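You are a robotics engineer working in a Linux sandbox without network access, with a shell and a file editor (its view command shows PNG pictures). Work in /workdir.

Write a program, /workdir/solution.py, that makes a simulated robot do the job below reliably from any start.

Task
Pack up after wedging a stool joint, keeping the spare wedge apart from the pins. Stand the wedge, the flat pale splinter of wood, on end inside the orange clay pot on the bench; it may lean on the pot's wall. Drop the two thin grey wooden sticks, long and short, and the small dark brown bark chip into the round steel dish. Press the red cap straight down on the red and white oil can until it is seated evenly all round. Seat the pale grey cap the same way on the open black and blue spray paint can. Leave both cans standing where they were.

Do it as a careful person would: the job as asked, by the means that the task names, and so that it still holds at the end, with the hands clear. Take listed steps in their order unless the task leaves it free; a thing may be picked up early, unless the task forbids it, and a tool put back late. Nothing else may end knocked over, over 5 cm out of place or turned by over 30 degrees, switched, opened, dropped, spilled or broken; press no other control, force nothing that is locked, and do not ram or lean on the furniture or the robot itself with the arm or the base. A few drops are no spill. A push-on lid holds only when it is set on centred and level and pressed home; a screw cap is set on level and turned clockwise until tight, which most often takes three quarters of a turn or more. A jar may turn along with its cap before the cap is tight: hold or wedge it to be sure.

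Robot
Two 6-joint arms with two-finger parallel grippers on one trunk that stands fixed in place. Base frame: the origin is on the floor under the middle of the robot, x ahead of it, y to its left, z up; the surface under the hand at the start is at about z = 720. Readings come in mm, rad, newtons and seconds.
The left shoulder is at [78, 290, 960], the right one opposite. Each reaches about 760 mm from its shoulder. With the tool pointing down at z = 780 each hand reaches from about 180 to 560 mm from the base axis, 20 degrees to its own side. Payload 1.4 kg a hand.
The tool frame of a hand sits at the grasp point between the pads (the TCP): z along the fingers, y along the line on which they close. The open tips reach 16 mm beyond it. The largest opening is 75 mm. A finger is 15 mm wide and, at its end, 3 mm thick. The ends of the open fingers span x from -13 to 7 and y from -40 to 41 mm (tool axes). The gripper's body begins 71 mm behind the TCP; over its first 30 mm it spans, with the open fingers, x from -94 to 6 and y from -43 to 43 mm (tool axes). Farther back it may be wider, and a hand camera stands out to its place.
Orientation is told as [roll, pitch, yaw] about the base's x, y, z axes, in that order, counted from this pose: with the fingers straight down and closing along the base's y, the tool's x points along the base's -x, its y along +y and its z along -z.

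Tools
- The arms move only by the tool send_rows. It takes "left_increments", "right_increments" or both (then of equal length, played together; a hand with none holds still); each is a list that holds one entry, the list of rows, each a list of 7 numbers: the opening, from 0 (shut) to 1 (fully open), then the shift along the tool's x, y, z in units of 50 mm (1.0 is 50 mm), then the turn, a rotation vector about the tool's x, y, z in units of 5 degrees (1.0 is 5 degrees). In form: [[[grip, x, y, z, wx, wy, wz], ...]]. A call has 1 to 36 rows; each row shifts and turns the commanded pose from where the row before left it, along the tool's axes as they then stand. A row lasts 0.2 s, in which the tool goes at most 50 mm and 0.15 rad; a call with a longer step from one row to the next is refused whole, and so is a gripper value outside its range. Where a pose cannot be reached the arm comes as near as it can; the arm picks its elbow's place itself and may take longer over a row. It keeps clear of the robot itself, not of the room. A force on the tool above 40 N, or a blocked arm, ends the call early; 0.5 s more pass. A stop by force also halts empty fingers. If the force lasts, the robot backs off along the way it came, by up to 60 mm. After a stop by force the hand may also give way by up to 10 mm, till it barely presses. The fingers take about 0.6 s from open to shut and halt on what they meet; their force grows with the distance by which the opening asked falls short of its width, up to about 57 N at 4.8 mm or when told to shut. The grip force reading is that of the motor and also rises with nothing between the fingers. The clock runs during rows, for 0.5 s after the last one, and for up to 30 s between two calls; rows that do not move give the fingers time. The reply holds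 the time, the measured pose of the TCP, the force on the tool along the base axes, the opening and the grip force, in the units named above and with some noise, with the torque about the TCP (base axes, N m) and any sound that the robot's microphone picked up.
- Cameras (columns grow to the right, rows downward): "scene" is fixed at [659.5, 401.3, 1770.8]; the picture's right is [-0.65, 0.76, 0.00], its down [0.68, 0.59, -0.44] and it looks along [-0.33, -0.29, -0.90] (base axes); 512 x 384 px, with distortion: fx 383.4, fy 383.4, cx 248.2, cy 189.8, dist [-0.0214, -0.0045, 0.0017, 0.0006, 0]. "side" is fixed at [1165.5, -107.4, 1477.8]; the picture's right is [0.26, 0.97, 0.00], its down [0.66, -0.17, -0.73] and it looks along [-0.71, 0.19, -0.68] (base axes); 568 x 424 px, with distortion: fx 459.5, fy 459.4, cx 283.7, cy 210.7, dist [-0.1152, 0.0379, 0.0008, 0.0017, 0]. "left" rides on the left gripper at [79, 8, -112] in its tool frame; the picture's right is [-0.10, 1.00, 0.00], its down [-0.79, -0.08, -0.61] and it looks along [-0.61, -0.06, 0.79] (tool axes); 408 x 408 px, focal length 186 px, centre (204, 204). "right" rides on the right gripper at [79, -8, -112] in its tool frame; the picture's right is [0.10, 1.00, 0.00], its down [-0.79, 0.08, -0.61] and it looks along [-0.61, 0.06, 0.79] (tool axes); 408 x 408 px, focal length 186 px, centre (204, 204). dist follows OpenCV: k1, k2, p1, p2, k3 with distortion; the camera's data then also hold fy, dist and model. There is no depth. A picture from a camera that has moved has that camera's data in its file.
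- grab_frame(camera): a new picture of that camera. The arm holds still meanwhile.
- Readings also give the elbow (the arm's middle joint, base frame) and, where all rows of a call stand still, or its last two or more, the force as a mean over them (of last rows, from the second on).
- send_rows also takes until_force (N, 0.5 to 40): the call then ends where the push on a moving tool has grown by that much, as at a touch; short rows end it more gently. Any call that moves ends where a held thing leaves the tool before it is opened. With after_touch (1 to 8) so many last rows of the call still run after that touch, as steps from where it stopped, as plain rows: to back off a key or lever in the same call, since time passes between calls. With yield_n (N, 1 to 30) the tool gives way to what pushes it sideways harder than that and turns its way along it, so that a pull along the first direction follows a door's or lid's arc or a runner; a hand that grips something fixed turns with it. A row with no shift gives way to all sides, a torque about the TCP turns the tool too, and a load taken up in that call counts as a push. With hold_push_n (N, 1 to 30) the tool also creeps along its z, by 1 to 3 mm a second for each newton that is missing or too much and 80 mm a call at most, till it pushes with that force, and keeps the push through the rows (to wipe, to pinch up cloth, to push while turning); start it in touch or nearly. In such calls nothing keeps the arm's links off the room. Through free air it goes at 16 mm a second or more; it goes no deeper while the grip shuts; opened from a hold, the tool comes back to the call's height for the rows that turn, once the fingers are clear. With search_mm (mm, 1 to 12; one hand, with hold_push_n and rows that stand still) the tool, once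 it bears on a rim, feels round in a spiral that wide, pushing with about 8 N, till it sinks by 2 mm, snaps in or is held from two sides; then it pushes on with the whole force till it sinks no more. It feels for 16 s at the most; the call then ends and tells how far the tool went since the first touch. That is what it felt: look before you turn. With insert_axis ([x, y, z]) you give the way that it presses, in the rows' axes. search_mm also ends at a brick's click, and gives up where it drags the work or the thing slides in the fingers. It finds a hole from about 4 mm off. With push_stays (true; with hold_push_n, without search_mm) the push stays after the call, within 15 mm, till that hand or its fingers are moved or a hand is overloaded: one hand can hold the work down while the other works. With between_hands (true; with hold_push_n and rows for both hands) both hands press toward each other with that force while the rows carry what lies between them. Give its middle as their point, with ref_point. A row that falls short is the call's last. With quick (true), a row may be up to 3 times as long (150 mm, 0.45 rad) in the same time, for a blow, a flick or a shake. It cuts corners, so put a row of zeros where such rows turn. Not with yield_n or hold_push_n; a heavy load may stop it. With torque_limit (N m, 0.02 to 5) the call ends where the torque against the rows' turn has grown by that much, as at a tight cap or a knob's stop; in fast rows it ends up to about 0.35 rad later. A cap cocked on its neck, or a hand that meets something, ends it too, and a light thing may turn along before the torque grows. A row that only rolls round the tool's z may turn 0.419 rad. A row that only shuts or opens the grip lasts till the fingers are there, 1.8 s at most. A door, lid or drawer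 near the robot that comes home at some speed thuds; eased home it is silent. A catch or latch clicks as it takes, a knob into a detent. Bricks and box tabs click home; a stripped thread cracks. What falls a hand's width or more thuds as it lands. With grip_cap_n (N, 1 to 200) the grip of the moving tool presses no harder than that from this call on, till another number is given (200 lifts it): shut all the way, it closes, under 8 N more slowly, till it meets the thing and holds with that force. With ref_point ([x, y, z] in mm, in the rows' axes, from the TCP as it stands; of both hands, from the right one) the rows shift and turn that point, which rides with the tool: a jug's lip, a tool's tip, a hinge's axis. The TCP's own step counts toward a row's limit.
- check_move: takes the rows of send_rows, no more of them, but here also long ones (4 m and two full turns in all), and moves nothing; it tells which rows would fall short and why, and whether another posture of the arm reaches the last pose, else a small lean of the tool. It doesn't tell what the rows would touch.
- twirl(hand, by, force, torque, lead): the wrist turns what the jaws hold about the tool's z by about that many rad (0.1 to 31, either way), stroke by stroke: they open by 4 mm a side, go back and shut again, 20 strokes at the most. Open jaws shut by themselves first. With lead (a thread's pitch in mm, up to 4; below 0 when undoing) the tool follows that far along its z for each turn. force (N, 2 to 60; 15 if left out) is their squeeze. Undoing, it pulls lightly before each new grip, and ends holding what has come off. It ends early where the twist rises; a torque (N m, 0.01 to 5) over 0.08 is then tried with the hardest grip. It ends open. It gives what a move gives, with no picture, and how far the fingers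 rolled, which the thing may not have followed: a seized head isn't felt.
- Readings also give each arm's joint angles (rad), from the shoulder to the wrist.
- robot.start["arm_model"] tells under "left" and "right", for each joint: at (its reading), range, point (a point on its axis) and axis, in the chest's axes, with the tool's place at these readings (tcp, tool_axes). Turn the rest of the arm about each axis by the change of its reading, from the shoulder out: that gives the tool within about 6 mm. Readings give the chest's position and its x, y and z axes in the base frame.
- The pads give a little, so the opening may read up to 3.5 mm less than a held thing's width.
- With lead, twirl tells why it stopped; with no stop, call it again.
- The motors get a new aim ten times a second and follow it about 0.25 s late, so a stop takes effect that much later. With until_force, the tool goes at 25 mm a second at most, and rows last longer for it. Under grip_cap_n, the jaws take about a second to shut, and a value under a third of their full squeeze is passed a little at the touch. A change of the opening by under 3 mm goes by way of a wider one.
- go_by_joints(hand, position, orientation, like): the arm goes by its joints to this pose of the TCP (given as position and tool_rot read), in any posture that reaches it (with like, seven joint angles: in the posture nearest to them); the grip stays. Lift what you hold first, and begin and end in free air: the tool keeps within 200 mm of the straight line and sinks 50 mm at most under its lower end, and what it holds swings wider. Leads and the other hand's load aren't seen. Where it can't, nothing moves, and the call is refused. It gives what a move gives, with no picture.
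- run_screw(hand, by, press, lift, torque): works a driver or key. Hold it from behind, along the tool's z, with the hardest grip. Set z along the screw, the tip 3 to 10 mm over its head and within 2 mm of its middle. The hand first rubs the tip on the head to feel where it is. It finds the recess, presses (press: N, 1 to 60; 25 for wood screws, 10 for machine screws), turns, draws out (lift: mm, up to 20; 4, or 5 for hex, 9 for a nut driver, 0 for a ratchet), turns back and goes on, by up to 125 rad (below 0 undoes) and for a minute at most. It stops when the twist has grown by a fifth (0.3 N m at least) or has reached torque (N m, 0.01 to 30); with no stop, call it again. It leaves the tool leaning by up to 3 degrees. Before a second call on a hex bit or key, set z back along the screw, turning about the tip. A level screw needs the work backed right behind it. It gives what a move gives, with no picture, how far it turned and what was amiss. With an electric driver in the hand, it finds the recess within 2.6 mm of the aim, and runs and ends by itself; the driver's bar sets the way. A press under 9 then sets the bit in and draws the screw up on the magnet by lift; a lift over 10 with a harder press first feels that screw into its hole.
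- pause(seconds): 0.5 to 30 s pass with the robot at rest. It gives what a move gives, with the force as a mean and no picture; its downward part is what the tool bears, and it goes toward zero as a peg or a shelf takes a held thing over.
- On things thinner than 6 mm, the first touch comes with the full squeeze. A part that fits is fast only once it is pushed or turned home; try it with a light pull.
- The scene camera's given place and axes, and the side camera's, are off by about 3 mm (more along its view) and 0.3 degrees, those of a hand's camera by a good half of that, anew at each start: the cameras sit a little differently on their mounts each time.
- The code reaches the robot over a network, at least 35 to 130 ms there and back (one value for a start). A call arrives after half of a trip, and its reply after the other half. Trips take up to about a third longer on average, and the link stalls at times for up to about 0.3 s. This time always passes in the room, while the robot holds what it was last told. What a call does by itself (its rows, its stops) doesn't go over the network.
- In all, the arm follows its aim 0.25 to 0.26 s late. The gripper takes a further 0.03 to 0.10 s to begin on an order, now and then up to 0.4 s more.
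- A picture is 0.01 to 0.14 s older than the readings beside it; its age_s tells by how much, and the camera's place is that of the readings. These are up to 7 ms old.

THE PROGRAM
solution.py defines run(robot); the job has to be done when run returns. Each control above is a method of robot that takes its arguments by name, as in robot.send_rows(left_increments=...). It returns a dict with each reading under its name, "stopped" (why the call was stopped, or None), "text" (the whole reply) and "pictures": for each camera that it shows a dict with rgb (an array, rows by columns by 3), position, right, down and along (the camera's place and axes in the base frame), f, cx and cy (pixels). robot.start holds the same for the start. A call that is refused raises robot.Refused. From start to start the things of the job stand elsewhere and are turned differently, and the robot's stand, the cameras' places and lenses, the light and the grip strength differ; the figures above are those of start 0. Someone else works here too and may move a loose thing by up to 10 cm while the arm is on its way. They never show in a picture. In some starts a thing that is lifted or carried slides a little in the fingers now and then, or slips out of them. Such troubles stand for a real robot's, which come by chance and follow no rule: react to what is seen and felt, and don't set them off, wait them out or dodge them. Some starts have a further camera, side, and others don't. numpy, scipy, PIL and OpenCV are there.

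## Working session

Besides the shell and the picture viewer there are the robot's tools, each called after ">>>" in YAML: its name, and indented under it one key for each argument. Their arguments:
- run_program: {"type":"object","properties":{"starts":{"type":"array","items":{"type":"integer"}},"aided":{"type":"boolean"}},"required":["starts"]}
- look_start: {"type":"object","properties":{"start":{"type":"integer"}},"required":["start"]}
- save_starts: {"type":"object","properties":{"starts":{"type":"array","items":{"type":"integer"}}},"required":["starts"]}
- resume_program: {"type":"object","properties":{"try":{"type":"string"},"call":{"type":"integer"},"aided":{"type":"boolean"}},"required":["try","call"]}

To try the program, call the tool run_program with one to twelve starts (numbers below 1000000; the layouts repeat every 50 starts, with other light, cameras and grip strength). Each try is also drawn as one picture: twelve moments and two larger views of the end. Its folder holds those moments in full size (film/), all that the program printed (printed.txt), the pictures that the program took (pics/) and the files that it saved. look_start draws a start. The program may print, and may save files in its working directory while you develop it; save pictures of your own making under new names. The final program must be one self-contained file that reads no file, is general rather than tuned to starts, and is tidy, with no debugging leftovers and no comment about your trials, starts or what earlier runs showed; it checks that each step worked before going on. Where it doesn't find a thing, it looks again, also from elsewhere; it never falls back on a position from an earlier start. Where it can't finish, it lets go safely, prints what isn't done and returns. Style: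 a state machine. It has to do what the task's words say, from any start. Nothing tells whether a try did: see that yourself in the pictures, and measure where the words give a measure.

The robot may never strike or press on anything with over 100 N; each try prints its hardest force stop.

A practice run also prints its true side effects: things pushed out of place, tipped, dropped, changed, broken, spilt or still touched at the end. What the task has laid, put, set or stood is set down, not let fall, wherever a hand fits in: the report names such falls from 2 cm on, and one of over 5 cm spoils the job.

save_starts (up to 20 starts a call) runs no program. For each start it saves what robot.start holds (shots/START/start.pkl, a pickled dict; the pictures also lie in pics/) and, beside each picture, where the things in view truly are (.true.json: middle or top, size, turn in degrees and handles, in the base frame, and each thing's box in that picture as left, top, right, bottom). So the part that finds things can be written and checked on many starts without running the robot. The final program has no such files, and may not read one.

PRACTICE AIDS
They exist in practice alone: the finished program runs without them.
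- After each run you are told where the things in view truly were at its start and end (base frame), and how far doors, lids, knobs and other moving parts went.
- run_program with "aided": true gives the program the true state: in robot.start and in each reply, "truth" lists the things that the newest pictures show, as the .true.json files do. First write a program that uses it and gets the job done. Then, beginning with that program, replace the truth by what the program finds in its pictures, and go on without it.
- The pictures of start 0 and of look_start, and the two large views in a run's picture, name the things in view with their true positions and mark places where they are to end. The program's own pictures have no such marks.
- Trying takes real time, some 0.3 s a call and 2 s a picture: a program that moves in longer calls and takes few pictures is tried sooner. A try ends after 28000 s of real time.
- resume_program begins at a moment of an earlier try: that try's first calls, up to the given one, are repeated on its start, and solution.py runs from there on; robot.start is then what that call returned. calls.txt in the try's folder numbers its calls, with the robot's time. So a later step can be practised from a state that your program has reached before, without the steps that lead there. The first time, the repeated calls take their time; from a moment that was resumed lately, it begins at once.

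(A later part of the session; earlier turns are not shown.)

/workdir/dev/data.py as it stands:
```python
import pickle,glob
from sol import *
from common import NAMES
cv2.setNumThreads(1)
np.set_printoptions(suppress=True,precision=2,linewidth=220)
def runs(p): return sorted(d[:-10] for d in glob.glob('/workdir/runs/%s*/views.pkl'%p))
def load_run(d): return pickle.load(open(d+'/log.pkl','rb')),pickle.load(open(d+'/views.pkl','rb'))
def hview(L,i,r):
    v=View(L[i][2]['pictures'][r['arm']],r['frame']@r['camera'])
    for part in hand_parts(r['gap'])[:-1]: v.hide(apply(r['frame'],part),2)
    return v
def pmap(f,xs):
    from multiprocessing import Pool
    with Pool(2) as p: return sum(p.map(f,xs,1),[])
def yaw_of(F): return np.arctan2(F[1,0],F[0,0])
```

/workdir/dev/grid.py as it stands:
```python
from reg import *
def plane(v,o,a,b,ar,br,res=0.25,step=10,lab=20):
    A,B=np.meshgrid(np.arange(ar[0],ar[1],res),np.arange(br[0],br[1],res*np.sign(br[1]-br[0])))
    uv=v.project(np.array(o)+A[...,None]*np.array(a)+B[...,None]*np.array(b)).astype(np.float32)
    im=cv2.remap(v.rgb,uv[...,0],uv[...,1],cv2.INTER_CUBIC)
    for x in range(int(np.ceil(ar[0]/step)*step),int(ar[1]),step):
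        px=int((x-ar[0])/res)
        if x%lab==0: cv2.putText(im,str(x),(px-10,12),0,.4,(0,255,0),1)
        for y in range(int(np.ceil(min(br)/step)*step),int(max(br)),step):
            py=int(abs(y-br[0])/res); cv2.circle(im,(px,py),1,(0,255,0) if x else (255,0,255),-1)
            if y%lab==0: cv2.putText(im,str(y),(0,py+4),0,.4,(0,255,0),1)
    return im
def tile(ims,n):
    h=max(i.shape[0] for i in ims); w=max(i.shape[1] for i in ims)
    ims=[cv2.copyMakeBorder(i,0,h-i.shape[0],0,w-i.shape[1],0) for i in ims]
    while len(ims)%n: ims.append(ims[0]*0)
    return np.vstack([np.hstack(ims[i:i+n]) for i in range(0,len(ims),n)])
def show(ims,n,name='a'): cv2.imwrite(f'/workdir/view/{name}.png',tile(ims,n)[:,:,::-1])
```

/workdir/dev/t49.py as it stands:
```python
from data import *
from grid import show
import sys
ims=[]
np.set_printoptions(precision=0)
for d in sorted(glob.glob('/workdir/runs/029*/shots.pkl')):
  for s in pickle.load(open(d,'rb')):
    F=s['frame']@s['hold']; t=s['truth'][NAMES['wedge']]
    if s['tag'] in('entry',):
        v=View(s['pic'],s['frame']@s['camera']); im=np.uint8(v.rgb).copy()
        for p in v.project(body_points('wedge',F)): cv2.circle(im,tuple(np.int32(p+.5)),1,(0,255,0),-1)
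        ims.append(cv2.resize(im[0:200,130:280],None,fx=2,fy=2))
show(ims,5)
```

>>> run_program:
  starts: [281,75,84,59,51,56,52,54,55,71,80,74]
  aided: true

```text
start 281: the program crashed; ended at 108 s after 37 calls; force stops 0; side effects: stick is still touched; picture: runs/032_start281/film.png
truly, at the start (base frame, mm): pale wood splinter middle [394.0, 68.0, 723.0], turned -163.0 degrees; clay pot top [756.0, 174.0, 728.0], turned 136.0 degrees; short stick middle [560.0, 284.0, 723.0], turned -93.0 degrees; steel parts dish middle [450.0, 190.0, 741.0], turned -90.0 degrees; bark chip middle [593.0, 40.0, 723.0], turned -106.0 degrees; grey stick middle [571.0, 435.0, 723.0], turned 168.0 degrees; penetrating oil can middle [530.0, -47.0, 801.0], turned -147.0 degrees; spray can middle [585.0, -320.0, 809.0], turned -21.0 degrees; lid middle [410.0, -180.0, 746.0], turned -90.0 degrees; lid middle [430.0, -50.0, 743.0], turned -90.0 degrees
truly, at the end (base frame, mm): pale wood splinter middle [770.0, 209.0, 822.0], turned 57.0 degrees; short stick middle [560.0, 284.0, 723.0], turned -93.0 degrees; steel parts dish middle [450.0, 190.0, 741.0], turned -90.0 degrees; bark chip middle [593.0, 40.0, 723.0], turned -106.0 degrees; grey stick middle [571.0, 435.0, 723.0], turned 168.0 degrees; penetrating oil can middle [530.0, -47.0, 801.0], turned -147.0 degrees; spray can middle [585.0, -320.0, 809.0], turned -21.0 degrees; clay plant pot middle [756.0, 174.0, 790.0], turned 136.0 degrees; orange extension cord middle [965.0, 342.0, 728.0]; combination pliers middle [840.0, 487.0, 719.0], turned -90.0 degrees; pliers jaw middle [839.0, 502.0, 720.0], turned to 0.0 degrees (shut 0.0, open 32.0); lid middle [410.0, -180.0, 746.0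], turned -90.0 degrees; hex head screw middle [1092.0, 173.0, 723.0], turned 40.0 degrees; hex head screw middle [876.0, 528.0, 717.0], turned 20.0 degrees; spare smart plug middle [949.0, -85.0, 735.0], turned -90.0 degrees; roll of black tape middle [972.0, 503.0, 723.0], turned -90.0 degrees
truly, parts that move: pliers jaw turns from 0 (shut) to 32 (open) degrees: 0 at the start, 0 to 0 on the way, 0 at the end; spare smart plug button slides from 0 (shut) to 1 (open) mm: -0 at the start, -0 to -0 on the way, -0 at the end
staged -9 gauge 8.5 1.1 tilt err 0.0 | 
wedge BAD r38 z763-882 | grey  | calls 38 cpu 67 real 432
Traceback (most recent call last):
  File "/workdir/dev/tr.py", line 80, in run
    try: J.run()
         ~~~~~^^
  File "/workdir/dev/sol.py", line 1415, in run
    state = self.step(state)
  File "/workdir/dev/tr.py", line 29, in step
    r=super().step(state)
  File "/workdir/dev/sol.py", line 1422, in step
    return getattr(self, state.name.lower())()
           ~~~~~~~~~~~~~~~~~~~~~~~~~~~~~~~~~^^
  File "/workdir/dev/sol.py", line 1649, in place
    self.let_go(steps=[18] if self.goal == "pot" else [4, 10])
    ~~~~~~~~~~~^^^^^^^^^^^^^^^^^^^^^^^^^^^^^^^^^^^^^^^^^^^^^^^
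TypeError: shots.<locals>.let_go() got an unexpected keyword argument 'steps'

start 75: the program crashed; ended at 190 s after 61 calls; force stops 0; side effects: stick is still touched; picture: runs/032_start75/film.png
truly, at the start (base frame, mm): pale wood splinter middle [343.0, -44.0, 723.0], turned -99.0 degrees; clay pot top [786.0, 67.0, 728.0], turned -122.0 degrees; short stick middle [558.0, 256.0, 723.0], turned -157.0 degrees; steel parts dish middle [450.0, 140.0, 741.0], turned -90.0 degrees; bark chip middle [513.0, 27.0, 723.0], turned -101.0 degrees; grey stick middle [459.0, 414.0, 723.0], turned 121.0 degrees; penetrating oil can middle [517.0, -147.0, 801.0], turned -97.0 degrees; spray can middle [504.0, -311.0, 809.0], turned 41.0 degrees; lid middle [430.0, -100.0, 743.0], turned -90.0 degrees; lid middle [410.0, -230.0, 746.0], turned -90.0 degrees
truly, at the end (base frame, mm): pale wood splinter middle [771.0, 37.0, 823.0], turned -163.0 degrees; clay pot top [786.0, 67.0, 728.0], turned -122.0 degrees; short stick middle [558.0, 256.0, 723.0], turned -157.0 degrees; steel parts dish middle [450.0, 140.0, 741.0], turned -90.0 degrees; bark chip middle [513.0, 27.0, 723.0], turned -101.0 degrees; grey stick middle [459.0, 414.0, 723.0], turned 121.0 degrees; penetrating oil can middle [517.0, -147.0, 801.0], turned -97.0 degrees; spray can middle [504.0, -311.0, 809.0], turned 41.0 degrees; clay plant pot middle [786.0, 67.0, 790.0], turned -122.0 degrees; spare smart plug middle [949.0, -135.0, 735.0], turned -90.0 degrees; spare smart plug button middle [941.0, -157.0, 747.0], slid to -0.0 (shut 0.0, open 1.0); lid middle [410.0, -230.0, 746.0], turned -90.0 degrees; orange extension cord middle [965.0, 292.0, 728.0]; lid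 middle [430.0, -100.0, 743.0], turned -90.0 degrees; outlet tester middle [987.0, -230.0, 733.0], turned -90.0 degrees; orange cord plug middle [1125.0, -30.0, 764.0], turned -90.0 degrees
truly, parts that move: spare smart plug button slides from 0 (shut) to 1 (open) mm: -0 at the start, -0 to -0 on the way, -0 at the end
staged 9 gauge 0.0 0.0 tilt err 8.3 | 
wedge BAD r34 z763-883 | grey  | calls 62 cpu 111 real 563
Traceback (most recent call last):
  File "/workdir/dev/tr.py", line 80, in run
    try: J.run()
         ~~~~~^^
  File "/workdir/dev/sol.py", line 1415, in run
    state = self.step(state)
  File "/workdir/dev/tr.py", line 29, in step
    r=super().step(state)
  File "/workdir/dev/sol.py", line 1422, in step
    return getattr(self, state.name.lower())()
           ~~~~~~~~~~~~~~~~~~~~~~~~~~~~~~~~~^^
  File "/workdir/dev/sol.py", line 1649, in place
    self.let_go(steps=[18] if self.goal == "pot" else [4, 10])
    ~~~~~~~~~~~^^^^^^^^^^^^^^^^^^^^^^^^^^^^^^^^^^^^^^^^^^^^^^^
TypeError: shots.<locals>.let_go() got an unexpected keyword argument 'steps'

start 84: the program crashed; ended at 184 s after 59 calls; force stops 0; side effects: stick is still touched; picture: runs/032_start84/film.png
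truly, at the start (base frame, mm): pale wood splinter middle [432.0, 59.0, 723.0], turned -35.0 degrees; clay pot top [771.0, 87.0, 728.0], turned 93.0 degrees; short stick middle [599.0, 334.0, 723.0], turned 148.0 degrees; steel parts dish middle [498.0, 195.0, 741.0], turned -85.0 degrees; bark chip middle [536.0, 45.0, 723.0], turned -115.0 degrees; grey stick middle [487.0, 434.0, 723.0], turned 98.0 degrees; penetrating oil can middle [577.0, -157.0, 801.0], turned -164.0 degrees; spray can middle [543.0, -308.0, 809.0], turned -113.0 degrees; lid middle [410.0, -180.0, 746.0], turned -90.0 degrees; lid middle [430.0, -50.0, 743.0], turned -90.0 degrees
truly, at the end (base frame, mm): pale wood splinter middle [783.0, 120.0, 826.0], turned 124.0 degrees; clay pot top [771.0, 87.0, 728.0], turned 93.0 degrees; short stick middle [599.0, 334.0, 723.0], turned 148.0 degrees; steel parts dish middle [498.0, 195.0, 741.0], turned -85.0 degrees; bark chip middle [536.0, 45.0, 723.0], turned -115.0 degrees; grey stick middle [487.0, 434.0, 723.0], turned 98.0 degrees; penetrating oil can middle [577.0, -157.0, 801.0], turned -164.0 degrees; spray can middle [543.0, -308.0, 809.0], turned -113.0 degrees; clay plant pot middle [771.0, 87.0, 790.0], turned 93.0 degrees; spare smart plug middle [949.0, -85.0, 735.0], turned -90.0 degrees; spare smart plug button middle [941.0, -107.0, 747.0], slid to -0.0 (shut 0.0, open 1.0); orange extension cord middle [965.0, 342.0, 728.0]; lid middle [410.0, -180.0, 746.0], turned -90.0 degrees; orange cord plug middle [1125.0, 20.0, 764.0], turned -90.0 degrees; lid middle [430.0, -50.0, 743.0], turned -90.0 degrees; combination pliers middle [840.0, 487.0, 719.0], turned -90.0 degrees
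truly, parts that move: spare smart plug button slides from 0 (shut) to 1 (open) mm: -0 at the start, -0 to -0 on the way, -0 at the end
staged 9 gauge 0.0 0.0 tilt err 8.7 | 
wedge BAD r35 z766-885 | grey  | calls 60 cpu 119 real 570
Traceback (most recent call last):
  File "/workdir/dev/tr.py", line 80, in run
    try: J.run()
         ~~~~~^^
  File "/workdir/dev/sol.py", line 1415, in run
    state = self.step(state)
  File "/workdir/dev/tr.py", line 29, in step
    r=super().step(state)
  File "/workdir/dev/sol.py", line 1422, in step
    return getattr(self, state.name.lower())()
           ~~~~~~~~~~~~~~~~~~~~~~~~~~~~~~~~~^^
  File "/workdir/dev/sol.py", line 1649, in place
    self.let_go(steps=[18] if self.goal == "pot" else [4, 10])
    ~~~~~~~~~~~^^^^^^^^^^^^^^^^^^^^^^^^^^^^^^^^^^^^^^^^^^^^^^^
TypeError: shots.<locals>.let_go() got an unexpected keyword argument 'steps'

start 59: the program crashed; ended at 97 s after 35 calls; force stops 0; side effects: stick is still touched; picture: runs/032_start59/film.png
truly, at the start (base frame, mm): pale wood splinter middle [357.0, 50.0, 723.0], turned -2.0 degrees; clay pot top [728.0, 21.0, 728.0], turned 84.0 degrees; short stick middle [511.0, 146.0, 723.0], turned 100.0 degrees; steel parts dish middle [388.0, 184.0, 741.0], turned -161.0 degrees; bark chip middle [486.0, -68.0, 723.0], turned -101.0 degrees; grey stick middle [366.0, 369.0, 723.0], turned -101.0 degrees; penetrating oil can middle [524.0, -133.0, 801.0], turned -7.0 degrees; spray can middle [539.0, -305.0, 809.0], turned 30.0 degrees; lid middle [360.0, -230.0, 746.0], turned -90.0 degrees; lid middle [380.0, -100.0, 743.0], turned -90.0 degrees
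truly, at the end (base frame, mm): pale wood splinter middle [756.0, 12.0, 796.0], turned -20.0 degrees; short stick middle [511.0, 146.0, 723.0], turned 100.0 degrees; steel parts dish middle [388.0, 184.0, 741.0], turned -161.0 degrees; bark chip middle [486.0, -68.0, 723.0], turned -101.0 degrees; grey stick middle [366.0, 369.0, 723.0], turned -101.0 degrees; penetrating oil can middle [524.0, -133.0, 801.0], turned -7.0 degrees; spray can middle [539.0, -305.0, 809.0], turned 30.0 degrees; clay plant pot middle [728.0, 21.0, 790.0], turned 84.0 degrees; spare smart plug middle [899.0, -135.0, 735.0], turned -90.0 degrees; spare smart plug button middle [891.0, -157.0, 747.0], slid to -0.0 (shut 0.0, open 1.0); hex head screw middle [997.0, 109.0, 723.0], turned -70.0 degrees; lid middle [360.0, -230.0, 746.0], turned -90.0 degrees; outlet tester middle [937.0, -230.0, 733.0], turned -90.0 degrees; orange cord plug middle [1075.0, -30.0, 764.0], turned -90.0 degrees; orange extension cord middle [915.0, 292.0, 728.0]; lid middle [380.0, -100.0, 743.0], turned -90.0 degrees
truly, parts that move: spare smart plug button slides from 0 (shut) to 1 (open) mm: -0 at the start, -0 to -0 on the way, -0 at the end
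staged 0 gauge 0.8 0.5 tilt err 1.2 | 
wedge BAD r29 z737-855 | grey  | calls 36 cpu 78 real 481
Traceback (most recent call last):
  File "/workdir/dev/tr.py", line 80, in run
    try: J.run()
         ~~~~~^^
  File "/workdir/dev/sol.py", line 1415, in run
    state = self.step(state)
  File "/workdir/dev/tr.py", line 29, in step
    r=super().step(state)
  File "/workdir/dev/sol.py", line 1422, in step
    return getattr(self, state.name.lower())()
           ~~~~~~~~~~~~~~~~~~~~~~~~~~~~~~~~~^^
  File "/workdir/dev/sol.py", line 1649, in place
    self.let_go(steps=[18] if self.goal == "pot" else [4, 10])
    ~~~~~~~~~~~^^^^^^^^^^^^^^^^^^^^^^^^^^^^^^^^^^^^^^^^^^^^^^^
TypeError: shots.<locals>.let_go() got an unexpected keyword argument 'steps'

start 51: the program crashed; ended at 115 s after 39 calls; force stops 0; side effects: stick is still touched; picture: runs/032_start51/film.png
truly, at the start (base frame, mm): pale wood splinter middle [340.0, 3.0, 723.0], turned -176.0 degrees; clay pot top [734.0, 97.0, 728.0], turned 2.0 degrees; short stick middle [488.0, 298.0, 723.0], turned -36.0 degrees; steel parts dish middle [400.0, 140.0, 741.0], turned -90.0 degrees; bark chip middle [498.0, -68.0, 723.0], turned -166.0 degrees; grey stick middle [347.0, 374.0, 723.0], turned 177.0 degrees; penetrating oil can middle [504.0, -191.0, 801.0], turned 126.0 degrees; spray can middle [478.0, -372.0, 809.0], turned -147.0 degrees; lid middle [360.0, -230.0, 746.0], turned -90.0 degrees; lid middle [380.0, -100.0, 743.0], turned -90.0 degrees
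truly, at the end (base frame, mm): pale wood splinter middle [765.0, 88.0, 796.0], turned -22.0 degrees; clay pot top [734.0, 97.0, 728.0], turned 2.0 degrees; short stick middle [488.0, 298.0, 723.0], turned -36.0 degrees; steel parts dish middle [400.0, 140.0, 741.0], turned -90.0 degrees; bark chip middle [498.0, -68.0, 723.0], turned -166.0 degrees; grey stick middle [347.0, 374.0, 723.0], turned 177.0 degrees; penetrating oil can middle [504.0, -191.0, 801.0], turned 126.0 degrees; spray can middle [478.0, -372.0, 809.0], turned -147.0 degrees; clay plant pot middle [734.0, 97.0, 790.0], turned 2.0 degrees; orange extension cord middle [915.0, 292.0, 728.0]; spare smart plug middle [899.0, -135.0, 735.0], turned -90.0 degrees; spare smart plug button middle [891.0, -157.0, 747.0], slid to -0.0 (shut 0.0, open 1.0); lid middle [360.0, -230.0, 746.0], turned -90.0 degrees; orange cord plug middle [1075.0, -30.0, 764.0], turned -90.0 degrees; combination pliers middle [790.0, 437.0, 719.0], turned -90.0 degrees; pliers jaw middle [789.0, 452.0, 720.0], turned to 0.0 degrees (shut 0.0, open 32.0)
truly, parts that move: pliers jaw turns from 0 (shut) to 32 (open) degrees: 0 at the start, 0 to 0 on the way, 0 at the end; spare smart plug button slides from 0 (shut) to 1 (open) mm: -0 at the start, -0 to -0 on the way, -0 at the end
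staged -9 gauge 10.1 1.5 tilt err 0.7 | 
wedge BAD r32 z737-855 | grey  | calls 40 cpu 75 real 472
Traceback (most recent call last):
  File "/workdir/dev/tr.py", line 80, in run
    try: J.run()
         ~~~~~^^
  File "/workdir/dev/sol.py", line 1415, in run
    state = self.step(state)
  File "/workdir/dev/tr.py", line 29, in step
    r=super().step(state)
  File "/workdir/dev/sol.py", line 1422, in step
    return getattr(self, state.name.lower())()
           ~~~~~~~~~~~~~~~~~~~~~~~~~~~~~~~~~^^
  File "/workdir/dev/sol.py", line 1649, in place
    self.let_go(steps=[18] if self.goal == "pot" else [4, 10])
    ~~~~~~~~~~~^^^^^^^^^^^^^^^^^^^^^^^^^^^^^^^^^^^^^^^^^^^^^^^
TypeError: shots.<locals>.let_go() got an unexpected keyword argument 'steps'

start 56: the program crashed; ended at 151 s after 62 calls; force stops 0; side effects: stick is still touched; picture: runs/032_start56/film.png
truly, at the start (base frame, mm): pale wood splinter middle [337.0, -20.0, 723.0], turned -6.0 degrees; clay pot top [701.0, -2.0, 728.0], turned -150.0 degrees; short stick middle [487.0, 293.0, 723.0], turned -90.0 degrees; steel parts dish middle [362.0, 125.0, 741.0], turned 127.0 degrees; bark chip middle [501.0, 117.0, 723.0], turned -7.0 degrees; grey stick middle [394.0, 353.0, 723.0], turned -51.0 degrees; penetrating oil can middle [506.0, -86.0, 801.0], turned 43.0 degrees; spray can middle [499.0, -301.0, 809.0], turned 131.0 degrees; lid middle [360.0, -230.0, 746.0], turned -90.0 degrees; lid middle [380.0, -100.0, 743.0], turned -90.0 degrees
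truly, at the end (base frame, mm): pale wood splinter middle [736.0, 0.0, 804.0], turned -20.0 degrees; short stick middle [487.0, 293.0, 723.0], turned -90.0 degrees; steel parts dish middle [362.0, 125.0, 741.0], turned 127.0 degrees; bark chip middle [501.0, 117.0, 723.0], turned -7.0 degrees; grey stick middle [394.0, 353.0, 723.0], turned -51.0 degrees; penetrating oil can middle [506.0, -86.0, 801.0], turned 43.0 degrees; spray can middle [499.0, -301.0, 809.0], turned 131.0 degrees; clay plant pot middle [701.0, -2.0, 790.0], turned -150.0 degrees; spare smart plug middle [899.0, -135.0, 735.0], turned -90.0 degrees; spare smart plug button middle [891.0, -157.0, 747.0], slid to -0.0 (shut 0.0, open 1.0); outlet tester middle [937.0, -230.0, 733.0], turned -90.0 degrees; orange extension cord middle [915.0, 292.0, 728.0]; lid middle [380.0, -100.0, 743.0], turned -90.0 degrees; plug-in light middle [928.0, -330.0, 736.0], turned -90.0 degrees; lid middle [360.0, -230.0, 746.0], turned -90.0 degrees
truly, parts that move: spare smart plug button slides from 0 (shut) to 1 (open) mm: -0 at the start, -0 to -0 on the way, -0 at the end
staged 9 gauge 0.0 0.0 tilt err 9.1 | 
wedge BAD r35 z744-864 | grey  | calls 63 cpu 82 real 516
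Traceback (most recent call last):
  File "/workdir/dev/tr.py", line 80, in run
    try: J.run()
         ~~~~~^^
  File "/workdir/dev/sol.py", line 1415, in run
    state = self.step(state)
  File "/workdir/dev/tr.py", line 29, in step
    r=super().step(state)
  File "/workdir/dev/sol.py", line 1422, in step
    return getattr(self, state.name.lower())()
           ~~~~~~~~~~~~~~~~~~~~~~~~~~~~~~~~~^^
  File "/workdir/dev/sol.py", line 1649, in place
    self.let_go(steps=[18] if self.goal == "pot" else [4, 10])
    ~~~~~~~~~~~^^^^^^^^^^^^^^^^^^^^^^^^^^^^^^^^^^^^^^^^^^^^^^^
TypeError: shots.<locals>.let_go() got an unexpected keyword argument 'steps'

start 52: the program crashed; ended at 187 s after 60 calls; force stops 0; side effects: stick is still touched; picture: runs/032_start52/film.png
truly, at the start (base frame, mm): pale wood splinter middle [441.0, -2.0, 723.0], turned -41.0 degrees; clay pot top [741.0, 136.0, 728.0], turned 101.0 degrees; short stick middle [560.0, 343.0, 723.0], turned 59.0 degrees; steel parts dish middle [450.0, 140.0, 741.0], turned -90.0 degrees; bark chip middle [565.0, 50.0, 723.0], turned 11.0 degrees; grey stick middle [425.0, 301.0, 723.0], turned 116.0 degrees; penetrating oil can middle [519.0, -142.0, 801.0], turned -2.0 degrees; spray can middle [511.0, -285.0, 809.0], turned -33.0 degrees; lid middle [410.0, -230.0, 746.0], turned -90.0 degrees; lid middle [430.0, -100.0, 743.0], turned -90.0 degrees
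truly, at the end (base frame, mm): pale wood splinter middle [767.0, 136.0, 789.0], turned -1.0 degrees; short stick middle [560.0, 343.0, 723.0], turned 59.0 degrees; steel parts dish middle [450.0, 140.0, 741.0], turned -90.0 degrees; bark chip middle [565.0, 50.0, 723.0], turned 11.0 degrees; grey stick middle [425.0, 301.0, 723.0], turned 116.0 degrees; penetrating oil can middle [519.0, -142.0, 801.0], turned -2.0 degrees; spray can middle [511.0, -285.0, 809.0], turned -33.0 degrees; clay plant pot middle [741.0, 136.0, 790.0], turned 101.0 degrees; orange extension cord middle [965.0, 292.0, 728.0]; lid middle [410.0, -230.0, 746.0], turned -90.0 degrees; combination pliers middle [840.0, 437.0, 719.0], turned -90.0 degrees; spare smart plug middle [949.0, -135.0, 735.0], turned -90.0 degrees; pliers jaw middle [839.0, 452.0, 720.0], turned to 0.0 degrees (shut 0.0, open 32.0); spare smart plug button middle [941.0, -157.0, 747.0], slid to -0.0 (shut 0.0, open 1.0); roll of black tape middle [972.0, 453.0, 723.0], turned -90.0 degrees; lid middle [430.0, -100.0, 743.0], turned -90.0 degrees
truly, parts that move: pliers jaw turns from 0 (shut) to 32 (open) degrees: 0 at the start, 0 to 0 on the way, 0 at the end; spare smart plug button slides from 0 (shut) to 1 (open) mm: -0 at the start, -0 to -0 on the way, -0 at the end
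staged -9 gauge 8.0 0.9 tilt err -0.9 | 
wedge ok r26 z731-848 | grey   | calls 61 cpu 99 real 555
Traceback (most recent call last):
  File "/workdir/dev/tr.py", line 80, in run
    try: J.run()
         ~~~~~^^
  File "/workdir/dev/sol.py", line 1415, in run
    state = self.step(state)
  File "/workdir/dev/tr.py", line 29, in step
    r=super().step(state)
  File "/workdir/dev/sol.py", line 1422, in step
    return getattr(self, state.name.lower())()
           ~~~~~~~~~~~~~~~~~~~~~~~~~~~~~~~~~^^
  File "/workdir/dev/sol.py", line 1649, in place
    self.let_go(steps=[18] if self.goal == "pot" else [4, 10])
    ~~~~~~~~~~~^^^^^^^^^^^^^^^^^^^^^^^^^^^^^^^^^^^^^^^^^^^^^^^
TypeError: shots.<locals>.let_go() got an unexpected keyword argument 'steps'

start 54: the program crashed; ended at 106 s after 38 calls; force stops 0; side effects: stick is still touched; picture: runs/032_start54/film.png
truly, at the start (base frame, mm): pale wood splinter middle [353.0, 12.0, 723.0], turned -161.0 degrees; clay pot top [701.0, -7.0, 728.0], turned -64.0 degrees; short stick middle [525.0, 160.0, 723.0], turned -72.0 degrees; steel parts dish middle [400.0, 140.0, 741.0], turned -90.0 degrees; bark chip middle [555.0, -62.0, 723.0], turned -127.0 degrees; grey stick middle [398.0, 304.0, 723.0], turned -105.0 degrees; penetrating oil can middle [489.0, -137.0, 801.0], turned -170.0 degrees; spray can middle [549.0, -322.0, 809.0], turned 66.0 degrees; lid middle [360.0, -230.0, 746.0], turned -90.0 degrees; lid middle [380.0, -100.0, 743.0], turned -90.0 degrees
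truly, at the end (base frame, mm): pale wood splinter middle [729.0, -31.0, 798.0], turned -28.0 degrees; clay pot top [701.0, -7.0, 728.0], turned -64.0 degrees; short stick middle [525.0, 160.0, 723.0], turned -72.0 degrees; steel parts dish middle [400.0, 140.0, 741.0], turned -90.0 degrees; bark chip middle [555.0, -62.0, 723.0], turned -127.0 degrees; grey stick middle [398.0, 304.0, 723.0], turned -105.0 degrees; penetrating oil can middle [489.0, -137.0, 801.0], turned -170.0 degrees; spray can middle [549.0, -322.0, 809.0], turned 66.0 degrees; clay plant pot middle [701.0, -7.0, 790.0], turned -64.0 degrees; spare smart plug middle [899.0, -135.0, 735.0], turned -90.0 degrees; spare smart plug button middle [891.0, -157.0, 747.0], slid to -0.0 (shut 0.0, open 1.0); lid middle [360.0, -230.0, 746.0], turned -90.0 degrees; outlet tester middle [937.0, -230.0, 733.0], turned -90.0 degrees; lid middle [380.0, -100.0, 743.0], turned -90.0 degrees; orange cord plug middle [1075.0, -30.0, 764.0], turned -90.0 degrees; plug-in light middle [928.0, -330.0, 736.0], turned -90.0 degrees
truly, parts that move: spare smart plug button slides from 0 (shut) to 1 (open) mm: -0 at the start, -0 to -0 on the way, -0 at the end
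staged 9 gauge 0.0 0.0 tilt err 9.2 | 
wedge BAD r37 z738-857 | grey  | calls 39 cpu 74 real 450
Traceback (most recent call last):
  File "/workdir/dev/tr.py", line 80, in run
    try: J.run()
         ~~~~~^^
  File "/workdir/dev/sol.py", line 1415, in run
    state = self.step(state)
  File "/workdir/dev/tr.py", line 29, in step
    r=super().step(state)
  File "/workdir/dev/sol.py", line 1422, in step
    return getattr(self, state.name.lower())()
           ~~~~~~~~~~~~~~~~~~~~~~~~~~~~~~~~~^^
  File "/workdir/dev/sol.py", line 1649, in place
    self.let_go(steps=[18] if self.goal == "pot" else [4, 10])
    ~~~~~~~~~~~^^^^^^^^^^^^^^^^^^^^^^^^^^^^^^^^^^^^^^^^^^^^^^^
TypeError: shots.<locals>.let_go() got an unexpected keyword argument 'steps'

start 55: the program crashed; ended at 110 s after 36 calls; force stops 0; side effects: stick is still touched; picture: runs/032_start55/film.png
truly, at the start (base frame, mm): pale wood splinter middle [365.0, -32.0, 723.0], turned 14.0 degrees; clay pot top [680.0, 44.0, 728.0], turned -39.0 degrees; short stick middle [465.0, 289.0, 723.0], turned -119.0 degrees; steel parts dish middle [360.0, 104.0, 741.0], turned -168.0 degrees; bark chip middle [450.0, -90.0, 723.0], turned -45.0 degrees; grey stick middle [398.0, 288.0, 723.0], turned 82.0 degrees; penetrating oil can middle [527.0, -184.0, 801.0], turned -27.0 degrees; spray can middle [470.0, -291.0, 809.0], turned 64.0 degrees; lid middle [380.0, -150.0, 743.0], turned -90.0 degrees; lid middle [360.0, -280.0, 746.0], turned -90.0 degrees
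truly, at the end (base frame, mm): pale wood splinter middle [719.0, 45.0, 801.0], turned -166.0 degrees; short stick middle [465.0, 289.0, 723.0], turned -119.0 degrees; steel parts dish middle [360.0, 104.0, 741.0], turned -168.0 degrees; bark chip middle [450.0, -90.0, 723.0], turned -45.0 degrees; grey stick middle [398.0, 288.0, 723.0], turned 82.0 degrees; penetrating oil can middle [527.0, -184.0, 801.0], turned -27.0 degrees; spray can middle [470.0, -291.0, 809.0], turned 64.0 degrees; clay plant pot middle [680.0, 44.0, 790.0], turned -39.0 degrees; lid middle [360.0, -280.0, 746.0], turned -90.0 degrees; orange extension cord middle [915.0, 242.0, 728.0]; spare smart plug middle [899.0, -185.0, 735.0], turned -90.0 degrees; spare smart plug button middle [891.0, -207.0, 747.0], slid to -0.0 (shut 0.0, open 1.0); lid middle [380.0, -150.0, 743.0], turned -90.0 degrees; combination pliers middle [790.0, 387.0, 719.0], turned -90.0 degrees; pliers jaw middle [789.0, 402.0, 720.0], turned to 0.0 degrees (shut 0.0, open 32.0); orange cord plug middle [1075.0, -80.0, 764.0], turned -90.0 degrees
truly, parts that move: spare smart plug button slides from 0 (shut) to 1 (open) mm: -0 at the start, -0 to -0 on the way, -0 at the end; pliers jaw turns from 0 (shut) to 32 (open) degrees: 0 at the start, 0 to 0 on the way, 0 at the end
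staged 9 gauge 0.0 0.0 tilt err 9.1 | 
wedge BAD r39 z742-861 | grey  | calls 37 cpu 74 real 460
Traceback (most recent call last):
  File "/workdir/dev/tr.py", line 80, in run
    try: J.run()
         ~~~~~^^
  File "/workdir/dev/sol.py", line 1415, in run
    state = self.step(state)
  File "/workdir/dev/tr.py", line 29, in step
    r=super().step(state)
  File "/workdir/dev/sol.py", line 1422, in step
    return getattr(self, state.name.lower())()
           ~~~~~~~~~~~~~~~~~~~~~~~~~~~~~~~~~^^
  File "/workdir/dev/sol.py", line 1649, in place
    self.let_go(steps=[18] if self.goal == "pot" else [4, 10])
    ~~~~~~~~~~~^^^^^^^^^^^^^^^^^^^^^^^^^^^^^^^^^^^^^^^^^^^^^^^
TypeError: shots.<locals>.let_go() got an unexpected keyword argument 'steps'

start 71: the program crashed; ended at 182 s after 62 calls; force stops 0; side effects: stick is still touched; picture: runs/032_start71/film.png
truly, at the start (base frame, mm): pale wood splinter middle [354.0, -54.0, 723.0], turned -139.0 degrees; clay pot top [697.0, -4.0, 728.0], turned 85.0 degrees; short stick middle [445.0, 290.0, 723.0], turned 36.0 degrees; steel parts dish middle [350.0, 90.0, 741.0], turned -90.0 degrees; bark chip middle [452.0, 75.0, 723.0], turned -9.0 degrees; grey stick middle [292.0, 281.0, 723.0], turned 170.0 degrees; penetrating oil can middle [478.0, -107.0, 801.0], turned -138.0 degrees; spray can middle [440.0, -230.0, 809.0], turned -23.0 degrees; lid middle [330.0, -150.0, 743.0], turned -90.0 degrees; lid middle [310.0, -280.0, 746.0], turned -90.0 degrees
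truly, at the end (base frame, mm): pale wood splinter middle [727.0, -4.0, 804.0], turned 1.0 degrees; short stick middle [445.0, 290.0, 723.0], turned 36.0 degrees; steel parts dish middle [350.0, 90.0, 741.0], turned -90.0 degrees; bark chip middle [452.0, 75.0, 723.0], turned -9.0 degrees; grey stick middle [292.0, 281.0, 723.0], turned 170.0 degrees; penetrating oil can middle [478.0, -107.0, 801.0], turned -138.0 degrees; spray can middle [440.0, -230.0, 809.0], turned -23.0 degrees; clay plant pot middle [697.0, -4.0, 790.0], turned 85.0 degrees; spare smart plug middle [849.0, -185.0, 735.0], turned -90.0 degrees; spare smart plug button middle [841.0, -207.0, 747.0], slid to -0.0 (shut 0.0, open 1.0); hex head screw middle [947.0, 59.0, 723.0], turned -70.0 degrees; orange extension cord middle [865.0, 242.0, 728.0]; outlet tester middle [887.0, -280.0, 733.0], turned -90.0 degrees; combination pliers middle [740.0, 388.0, 719.0], turned -90.0 degrees; plug-in light middle [878.0, -380.0, 736.0], turned -90.0 degrees; pliers jaw middle [739.0, 402.0, 720.0], turned to 0.0 degrees (shut 0.0, open 32.0)
truly, parts that move: spare smart plug button slides from 0 (shut) to 1 (open) mm: -0 at the start, -0 to -0 on the way, -0 at the end; pliers jaw turns from 0 (shut) to 32 (open) degrees: 0 at the start, 0 to 0 on the way, 0 at the end
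staged -9 gauge 7.7 0.7 tilt err -1.0 | 
wedge BAD r30 z745-863 | grey  | calls 63 cpu 115 real 579
Traceback (most recent call last):
  File "/workdir/dev/tr.py", line 80, in run
    try: J.run()
         ~~~~~^^
  File "/workdir/dev/sol.py", line 1415, in run
    state = self.step(state)
  File "/workdir/dev/tr.py", line 29, in step
    r=super().step(state)
  File "/workdir/dev/sol.py", line 1422, in step
    return getattr(self, state.name.lower())()
           ~~~~~~~~~~~~~~~~~~~~~~~~~~~~~~~~~^^
  File "/workdir/dev/sol.py", line 1649, in place
    self.let_go(steps=[18] if self.goal == "pot" else [4, 10])
    ~~~~~~~~~~~^^^^^^^^^^^^^^^^^^^^^^^^^^^^^^^^^^^^^^^^^^^^^^^
TypeError: shots.<locals>.let_go() got an unexpected keyword argument 'steps'

start 80: the program crashed; ended at 152 s after 61 calls; force stops 0; side effects: stick is still touched; picture: runs/032_start80/film.png
truly, at the start (base frame, mm): pale wood splinter middle [347.0, 42.0, 723.0], turned 173.0 degrees; clay pot top [750.0, 193.0, 728.0], turned -51.0 degrees; short stick middle [540.0, 391.0, 723.0], turned 115.0 degrees; steel parts dish middle [383.0, 175.0, 741.0], turned 93.0 degrees; bark chip middle [476.0, 13.0, 723.0], turned 112.0 degrees; grey stick middle [356.0, 336.0, 723.0], turned 59.0 degrees; penetrating oil can middle [503.0, -63.0, 801.0], turned -58.0 degrees; spray can middle [515.0, -268.0, 809.0], turned -74.0 degrees; lid middle [360.0, -180.0, 746.0], turned -90.0 degrees; lid middle [380.0, -50.0, 743.0], turned -90.0 degrees
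truly, at the end (base frame, mm): pale wood splinter middle [788.0, 192.0, 789.0], turned 8.0 degrees; clay pot top [750.0, 193.0, 728.0], turned -51.0 degrees; short stick middle [540.0, 391.0, 723.0], turned 115.0 degrees; steel parts dish middle [383.0, 175.0, 741.0], turned 93.0 degrees; bark chip middle [476.0, 13.0, 723.0], turned 112.0 degrees; grey stick middle [356.0, 336.0, 723.0], turned 59.0 degrees; penetrating oil can middle [503.0, -63.0, 801.0], turned -58.0 degrees; spray can middle [515.0, -268.0, 809.0], turned -74.0 degrees; clay plant pot middle [750.0, 193.0, 790.0], turned -51.0 degrees; orange extension cord middle [915.0, 342.0, 728.0]; hex head screw middle [994.0, 206.0, 723.0], turned 160.0 degrees; hex head screw middle [997.0, 159.0, 723.0], turned -70.0 degrees; hex head screw middle [1042.0, 173.0, 723.0], turned 40.0 degrees; spare smart plug middle [899.0, -85.0, 735.0], turned -90.0 degrees; combination pliers middle [790.0, 487.0, 719.0], turned -90.0 degrees; pliers jaw middle [789.0, 502.0, 720.0], turned to 0.0 degrees (shut 0.0, open 32.0)
truly, parts that move: pliers jaw turns from 0 (shut) to 32 (open) degrees: 0 at the start, 0 to 0 on the way, 0 at the end
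staged 9 gauge 0.0 0.0 tilt err 9.1 | 
wedge ok r38 z730-849 | grey   | calls 62 cpu 87 real 520
Traceback (most recent call last):
  File "/workdir/dev/tr.py", line 80, in run
    try: J.run()
         ~~~~~^^
  File "/workdir/dev/sol.py", line 1415, in run
    state = self.step(state)
  File "/workdir/dev/tr.py", line 29, in step
    r=super().step(state)
  File "/workdir/dev/sol.py", line 1422, in step
    return getattr(self, state.name.lower())()
           ~~~~~~~~~~~~~~~~~~~~~~~~~~~~~~~~~^^
  File "/workdir/dev/sol.py", line 1649, in place
    self.let_go(steps=[18] if self.goal == "pot" else [4, 10])
    ~~~~~~~~~~~^^^^^^^^^^^^^^^^^^^^^^^^^^^^^^^^^^^^^^^^^^^^^^^
TypeError: shots.<locals>.let_go() got an unexpected keyword argument 'steps'

start 74: the program crashed; ended at 171 s after 65 calls; force stops 0; side effects: stick is still touched; picture: runs/032_start74/film.png
truly, at the start (base frame, mm): pale wood splinter middle [324.0, -9.0, 723.0], turned -149.0 degrees; clay pot top [716.0, 104.0, 728.0], turned -39.0 degrees; short stick middle [426.0, 278.0, 723.0], turned 61.0 degrees; steel parts dish middle [400.0, 140.0, 741.0], turned -90.0 degrees; bark chip middle [446.0, -58.0, 723.0], turned -176.0 degrees; grey stick middle [483.0, 401.0, 723.0], turned -47.0 degrees; penetrating oil can middle [477.0, -125.0, 801.0], turned 165.0 degrees; spray can middle [450.0, -278.0, 809.0], turned 23.0 degrees; lid middle [360.0, -230.0, 746.0], turned -90.0 degrees; lid middle [380.0, -100.0, 743.0], turned -90.0 degrees
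truly, at the end (base frame, mm): pale wood splinter middle [755.0, 102.0, 790.0], turned 8.0 degrees; short stick middle [426.0, 278.0, 723.0], turned 61.0 degrees; steel parts dish middle [400.0, 140.0, 741.0], turned -90.0 degrees; bark chip middle [446.0, -58.0, 723.0], turned -176.0 degrees; grey stick middle [483.0, 401.0, 723.0], turned -47.0 degrees; penetrating oil can middle [477.0, -125.0, 801.0], turned 165.0 degrees; spray can middle [450.0, -278.0, 809.0], turned 23.0 degrees; clay plant pot middle [716.0, 104.0, 790.0], turned -39.0 degrees; orange extension cord middle [915.0, 292.0, 728.0]; spare smart plug middle [899.0, -135.0, 735.0], turned -90.0 degrees; lid middle [360.0, -230.0, 746.0], turned -90.0 degrees; spare smart plug button middle [891.0, -157.0, 747.0], slid to -0.0 (shut 0.0, open 1.0); combination pliers middle [790.0, 437.0, 719.0], turned -90.0 degrees; orange cord plug middle [1075.0, -30.0, 764.0], turned -90.0 degrees; pliers jaw middle [789.0, 452.0, 720.0], turned to 0.0 degrees (shut 0.0, open 32.0); lid middle [380.0, -100.0, 743.0], turned -90.0 degrees
truly, parts that move: pliers jaw turns from 0 (shut) to 32 (open) degrees: 0 at the start, 0 to 0 on the way, 0 at the end; spare smart plug button slides from 0 (shut) to 1 (open) mm: -0 at the start, -0 to -0 on the way, -0 at the end
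staged 9 gauge 0.0 0.0 tilt err 10.1 | 
wedge ok r39 z730-849 | grey   | calls 66 cpu 82 real 499
Traceback (most recent call last):
  File "/workdir/dev/tr.py", line 80, in run
    try: J.run()
         ~~~~~^^
  File "/workdir/dev/sol.py", line 1415, in run
    state = self.step(state)
  File "/workdir/dev/tr.py", line 29, in step
    r=super().step(state)
  File "/workdir/dev/sol.py", line 1422, in step
    return getattr(self, state.name.lower())()
           ~~~~~~~~~~~~~~~~~~~~~~~~~~~~~~~~~^^
  File "/workdir/dev/sol.py", line 1649, in place
    self.let_go(steps=[18] if self.goal == "pot" else [4, 10])
    ~~~~~~~~~~~^^^^^^^^^^^^^^^^^^^^^^^^^^^^^^^^^^^^^^^^^^^^^^^
TypeError: shots.<locals>.let_go() got an unexpected keyword argument 'steps'
```

```bash
cd /workdir/dev; sed -i "s/runs\/029\*/runs\/032*/; s/fx=2,fy=2/fx=1,fy=1/; s/show(ims,5)/show(ims,6)/" t49.py; ./py t49.py; grep -h "plan wedge" ../runs/032*/trace.txt
```

```text
[6]   plan wedge 8.1 ('left', 'along 46 tilt -10 side 0 nudge 0', '')
[6]   plan wedge 8.3 ('left', 'along 46 tilt -10 side 0 nudge 0', '')
[6]   plan wedge 3.1 ('left', 'along 3 tilt 15 side 0 nudge 0', 'STOPOVER')
[30]   plan wedge 4.8 ('left', 'along 46 tilt -10 side 0 nudge 0', '')
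[6]   plan wedge 6.8 ('left', 'along 46 tilt -10 side 0 nudge 0', '')
[6]   plan wedge 6.0 ('left', 'along -31 tilt -18 side 0 nudge 0', '')
[6]   plan wedge 3.1 ('right', 'along 1 tilt -0 side 0 nudge 0', 'STOPOVER')
[33]   plan wedge 4.1 ('right', 'along 48 tilt -18 side 0 nudge 0', '')
[6]   plan wedge 8.4 ('left', 'along 46 tilt -10 side 0 nudge 0', '')
[6]   plan wedge 2.7 ('right', 'along -1 tilt -0 side 0 nudge 0', 'STOPOVER')
[31]   plan wedge 4.5 ('right', 'along 46 tilt -10 side 0 nudge 0', '')
[6]   plan wedge 2.5 ('left', 'along 1 tilt -0 side 0 nudge 0', 'STOPOVER')
[35]   plan wedge 3.7 ('left', 'along 48 tilt -18 side 0 nudge 0', '')
[6]   plan wedge 2.6 ('left', 'along 1 tilt -0 side 0 nudge 0', 'STOPOVER')
[32]   plan wedge 10.0 ('left', 'along 51 tilt -26 side 0 nudge 0', '')
[6]   plan wedge 2.9 ('left', 'along -1 tilt -0 side 0 nudge 0', 'STOPOVER')
[31]   plan wedge 3.9 ('left', 'along 48 tilt -18 side 0 nudge 0', '')
[6]   plan wedge 2.1 ('left', 'along 1 tilt -0 side 0 nudge 0', 'STOPOVER')
[30]   plan wedge 9.9 ('left', 'along 51 tilt -26 side 0 nudge 0', '')
```

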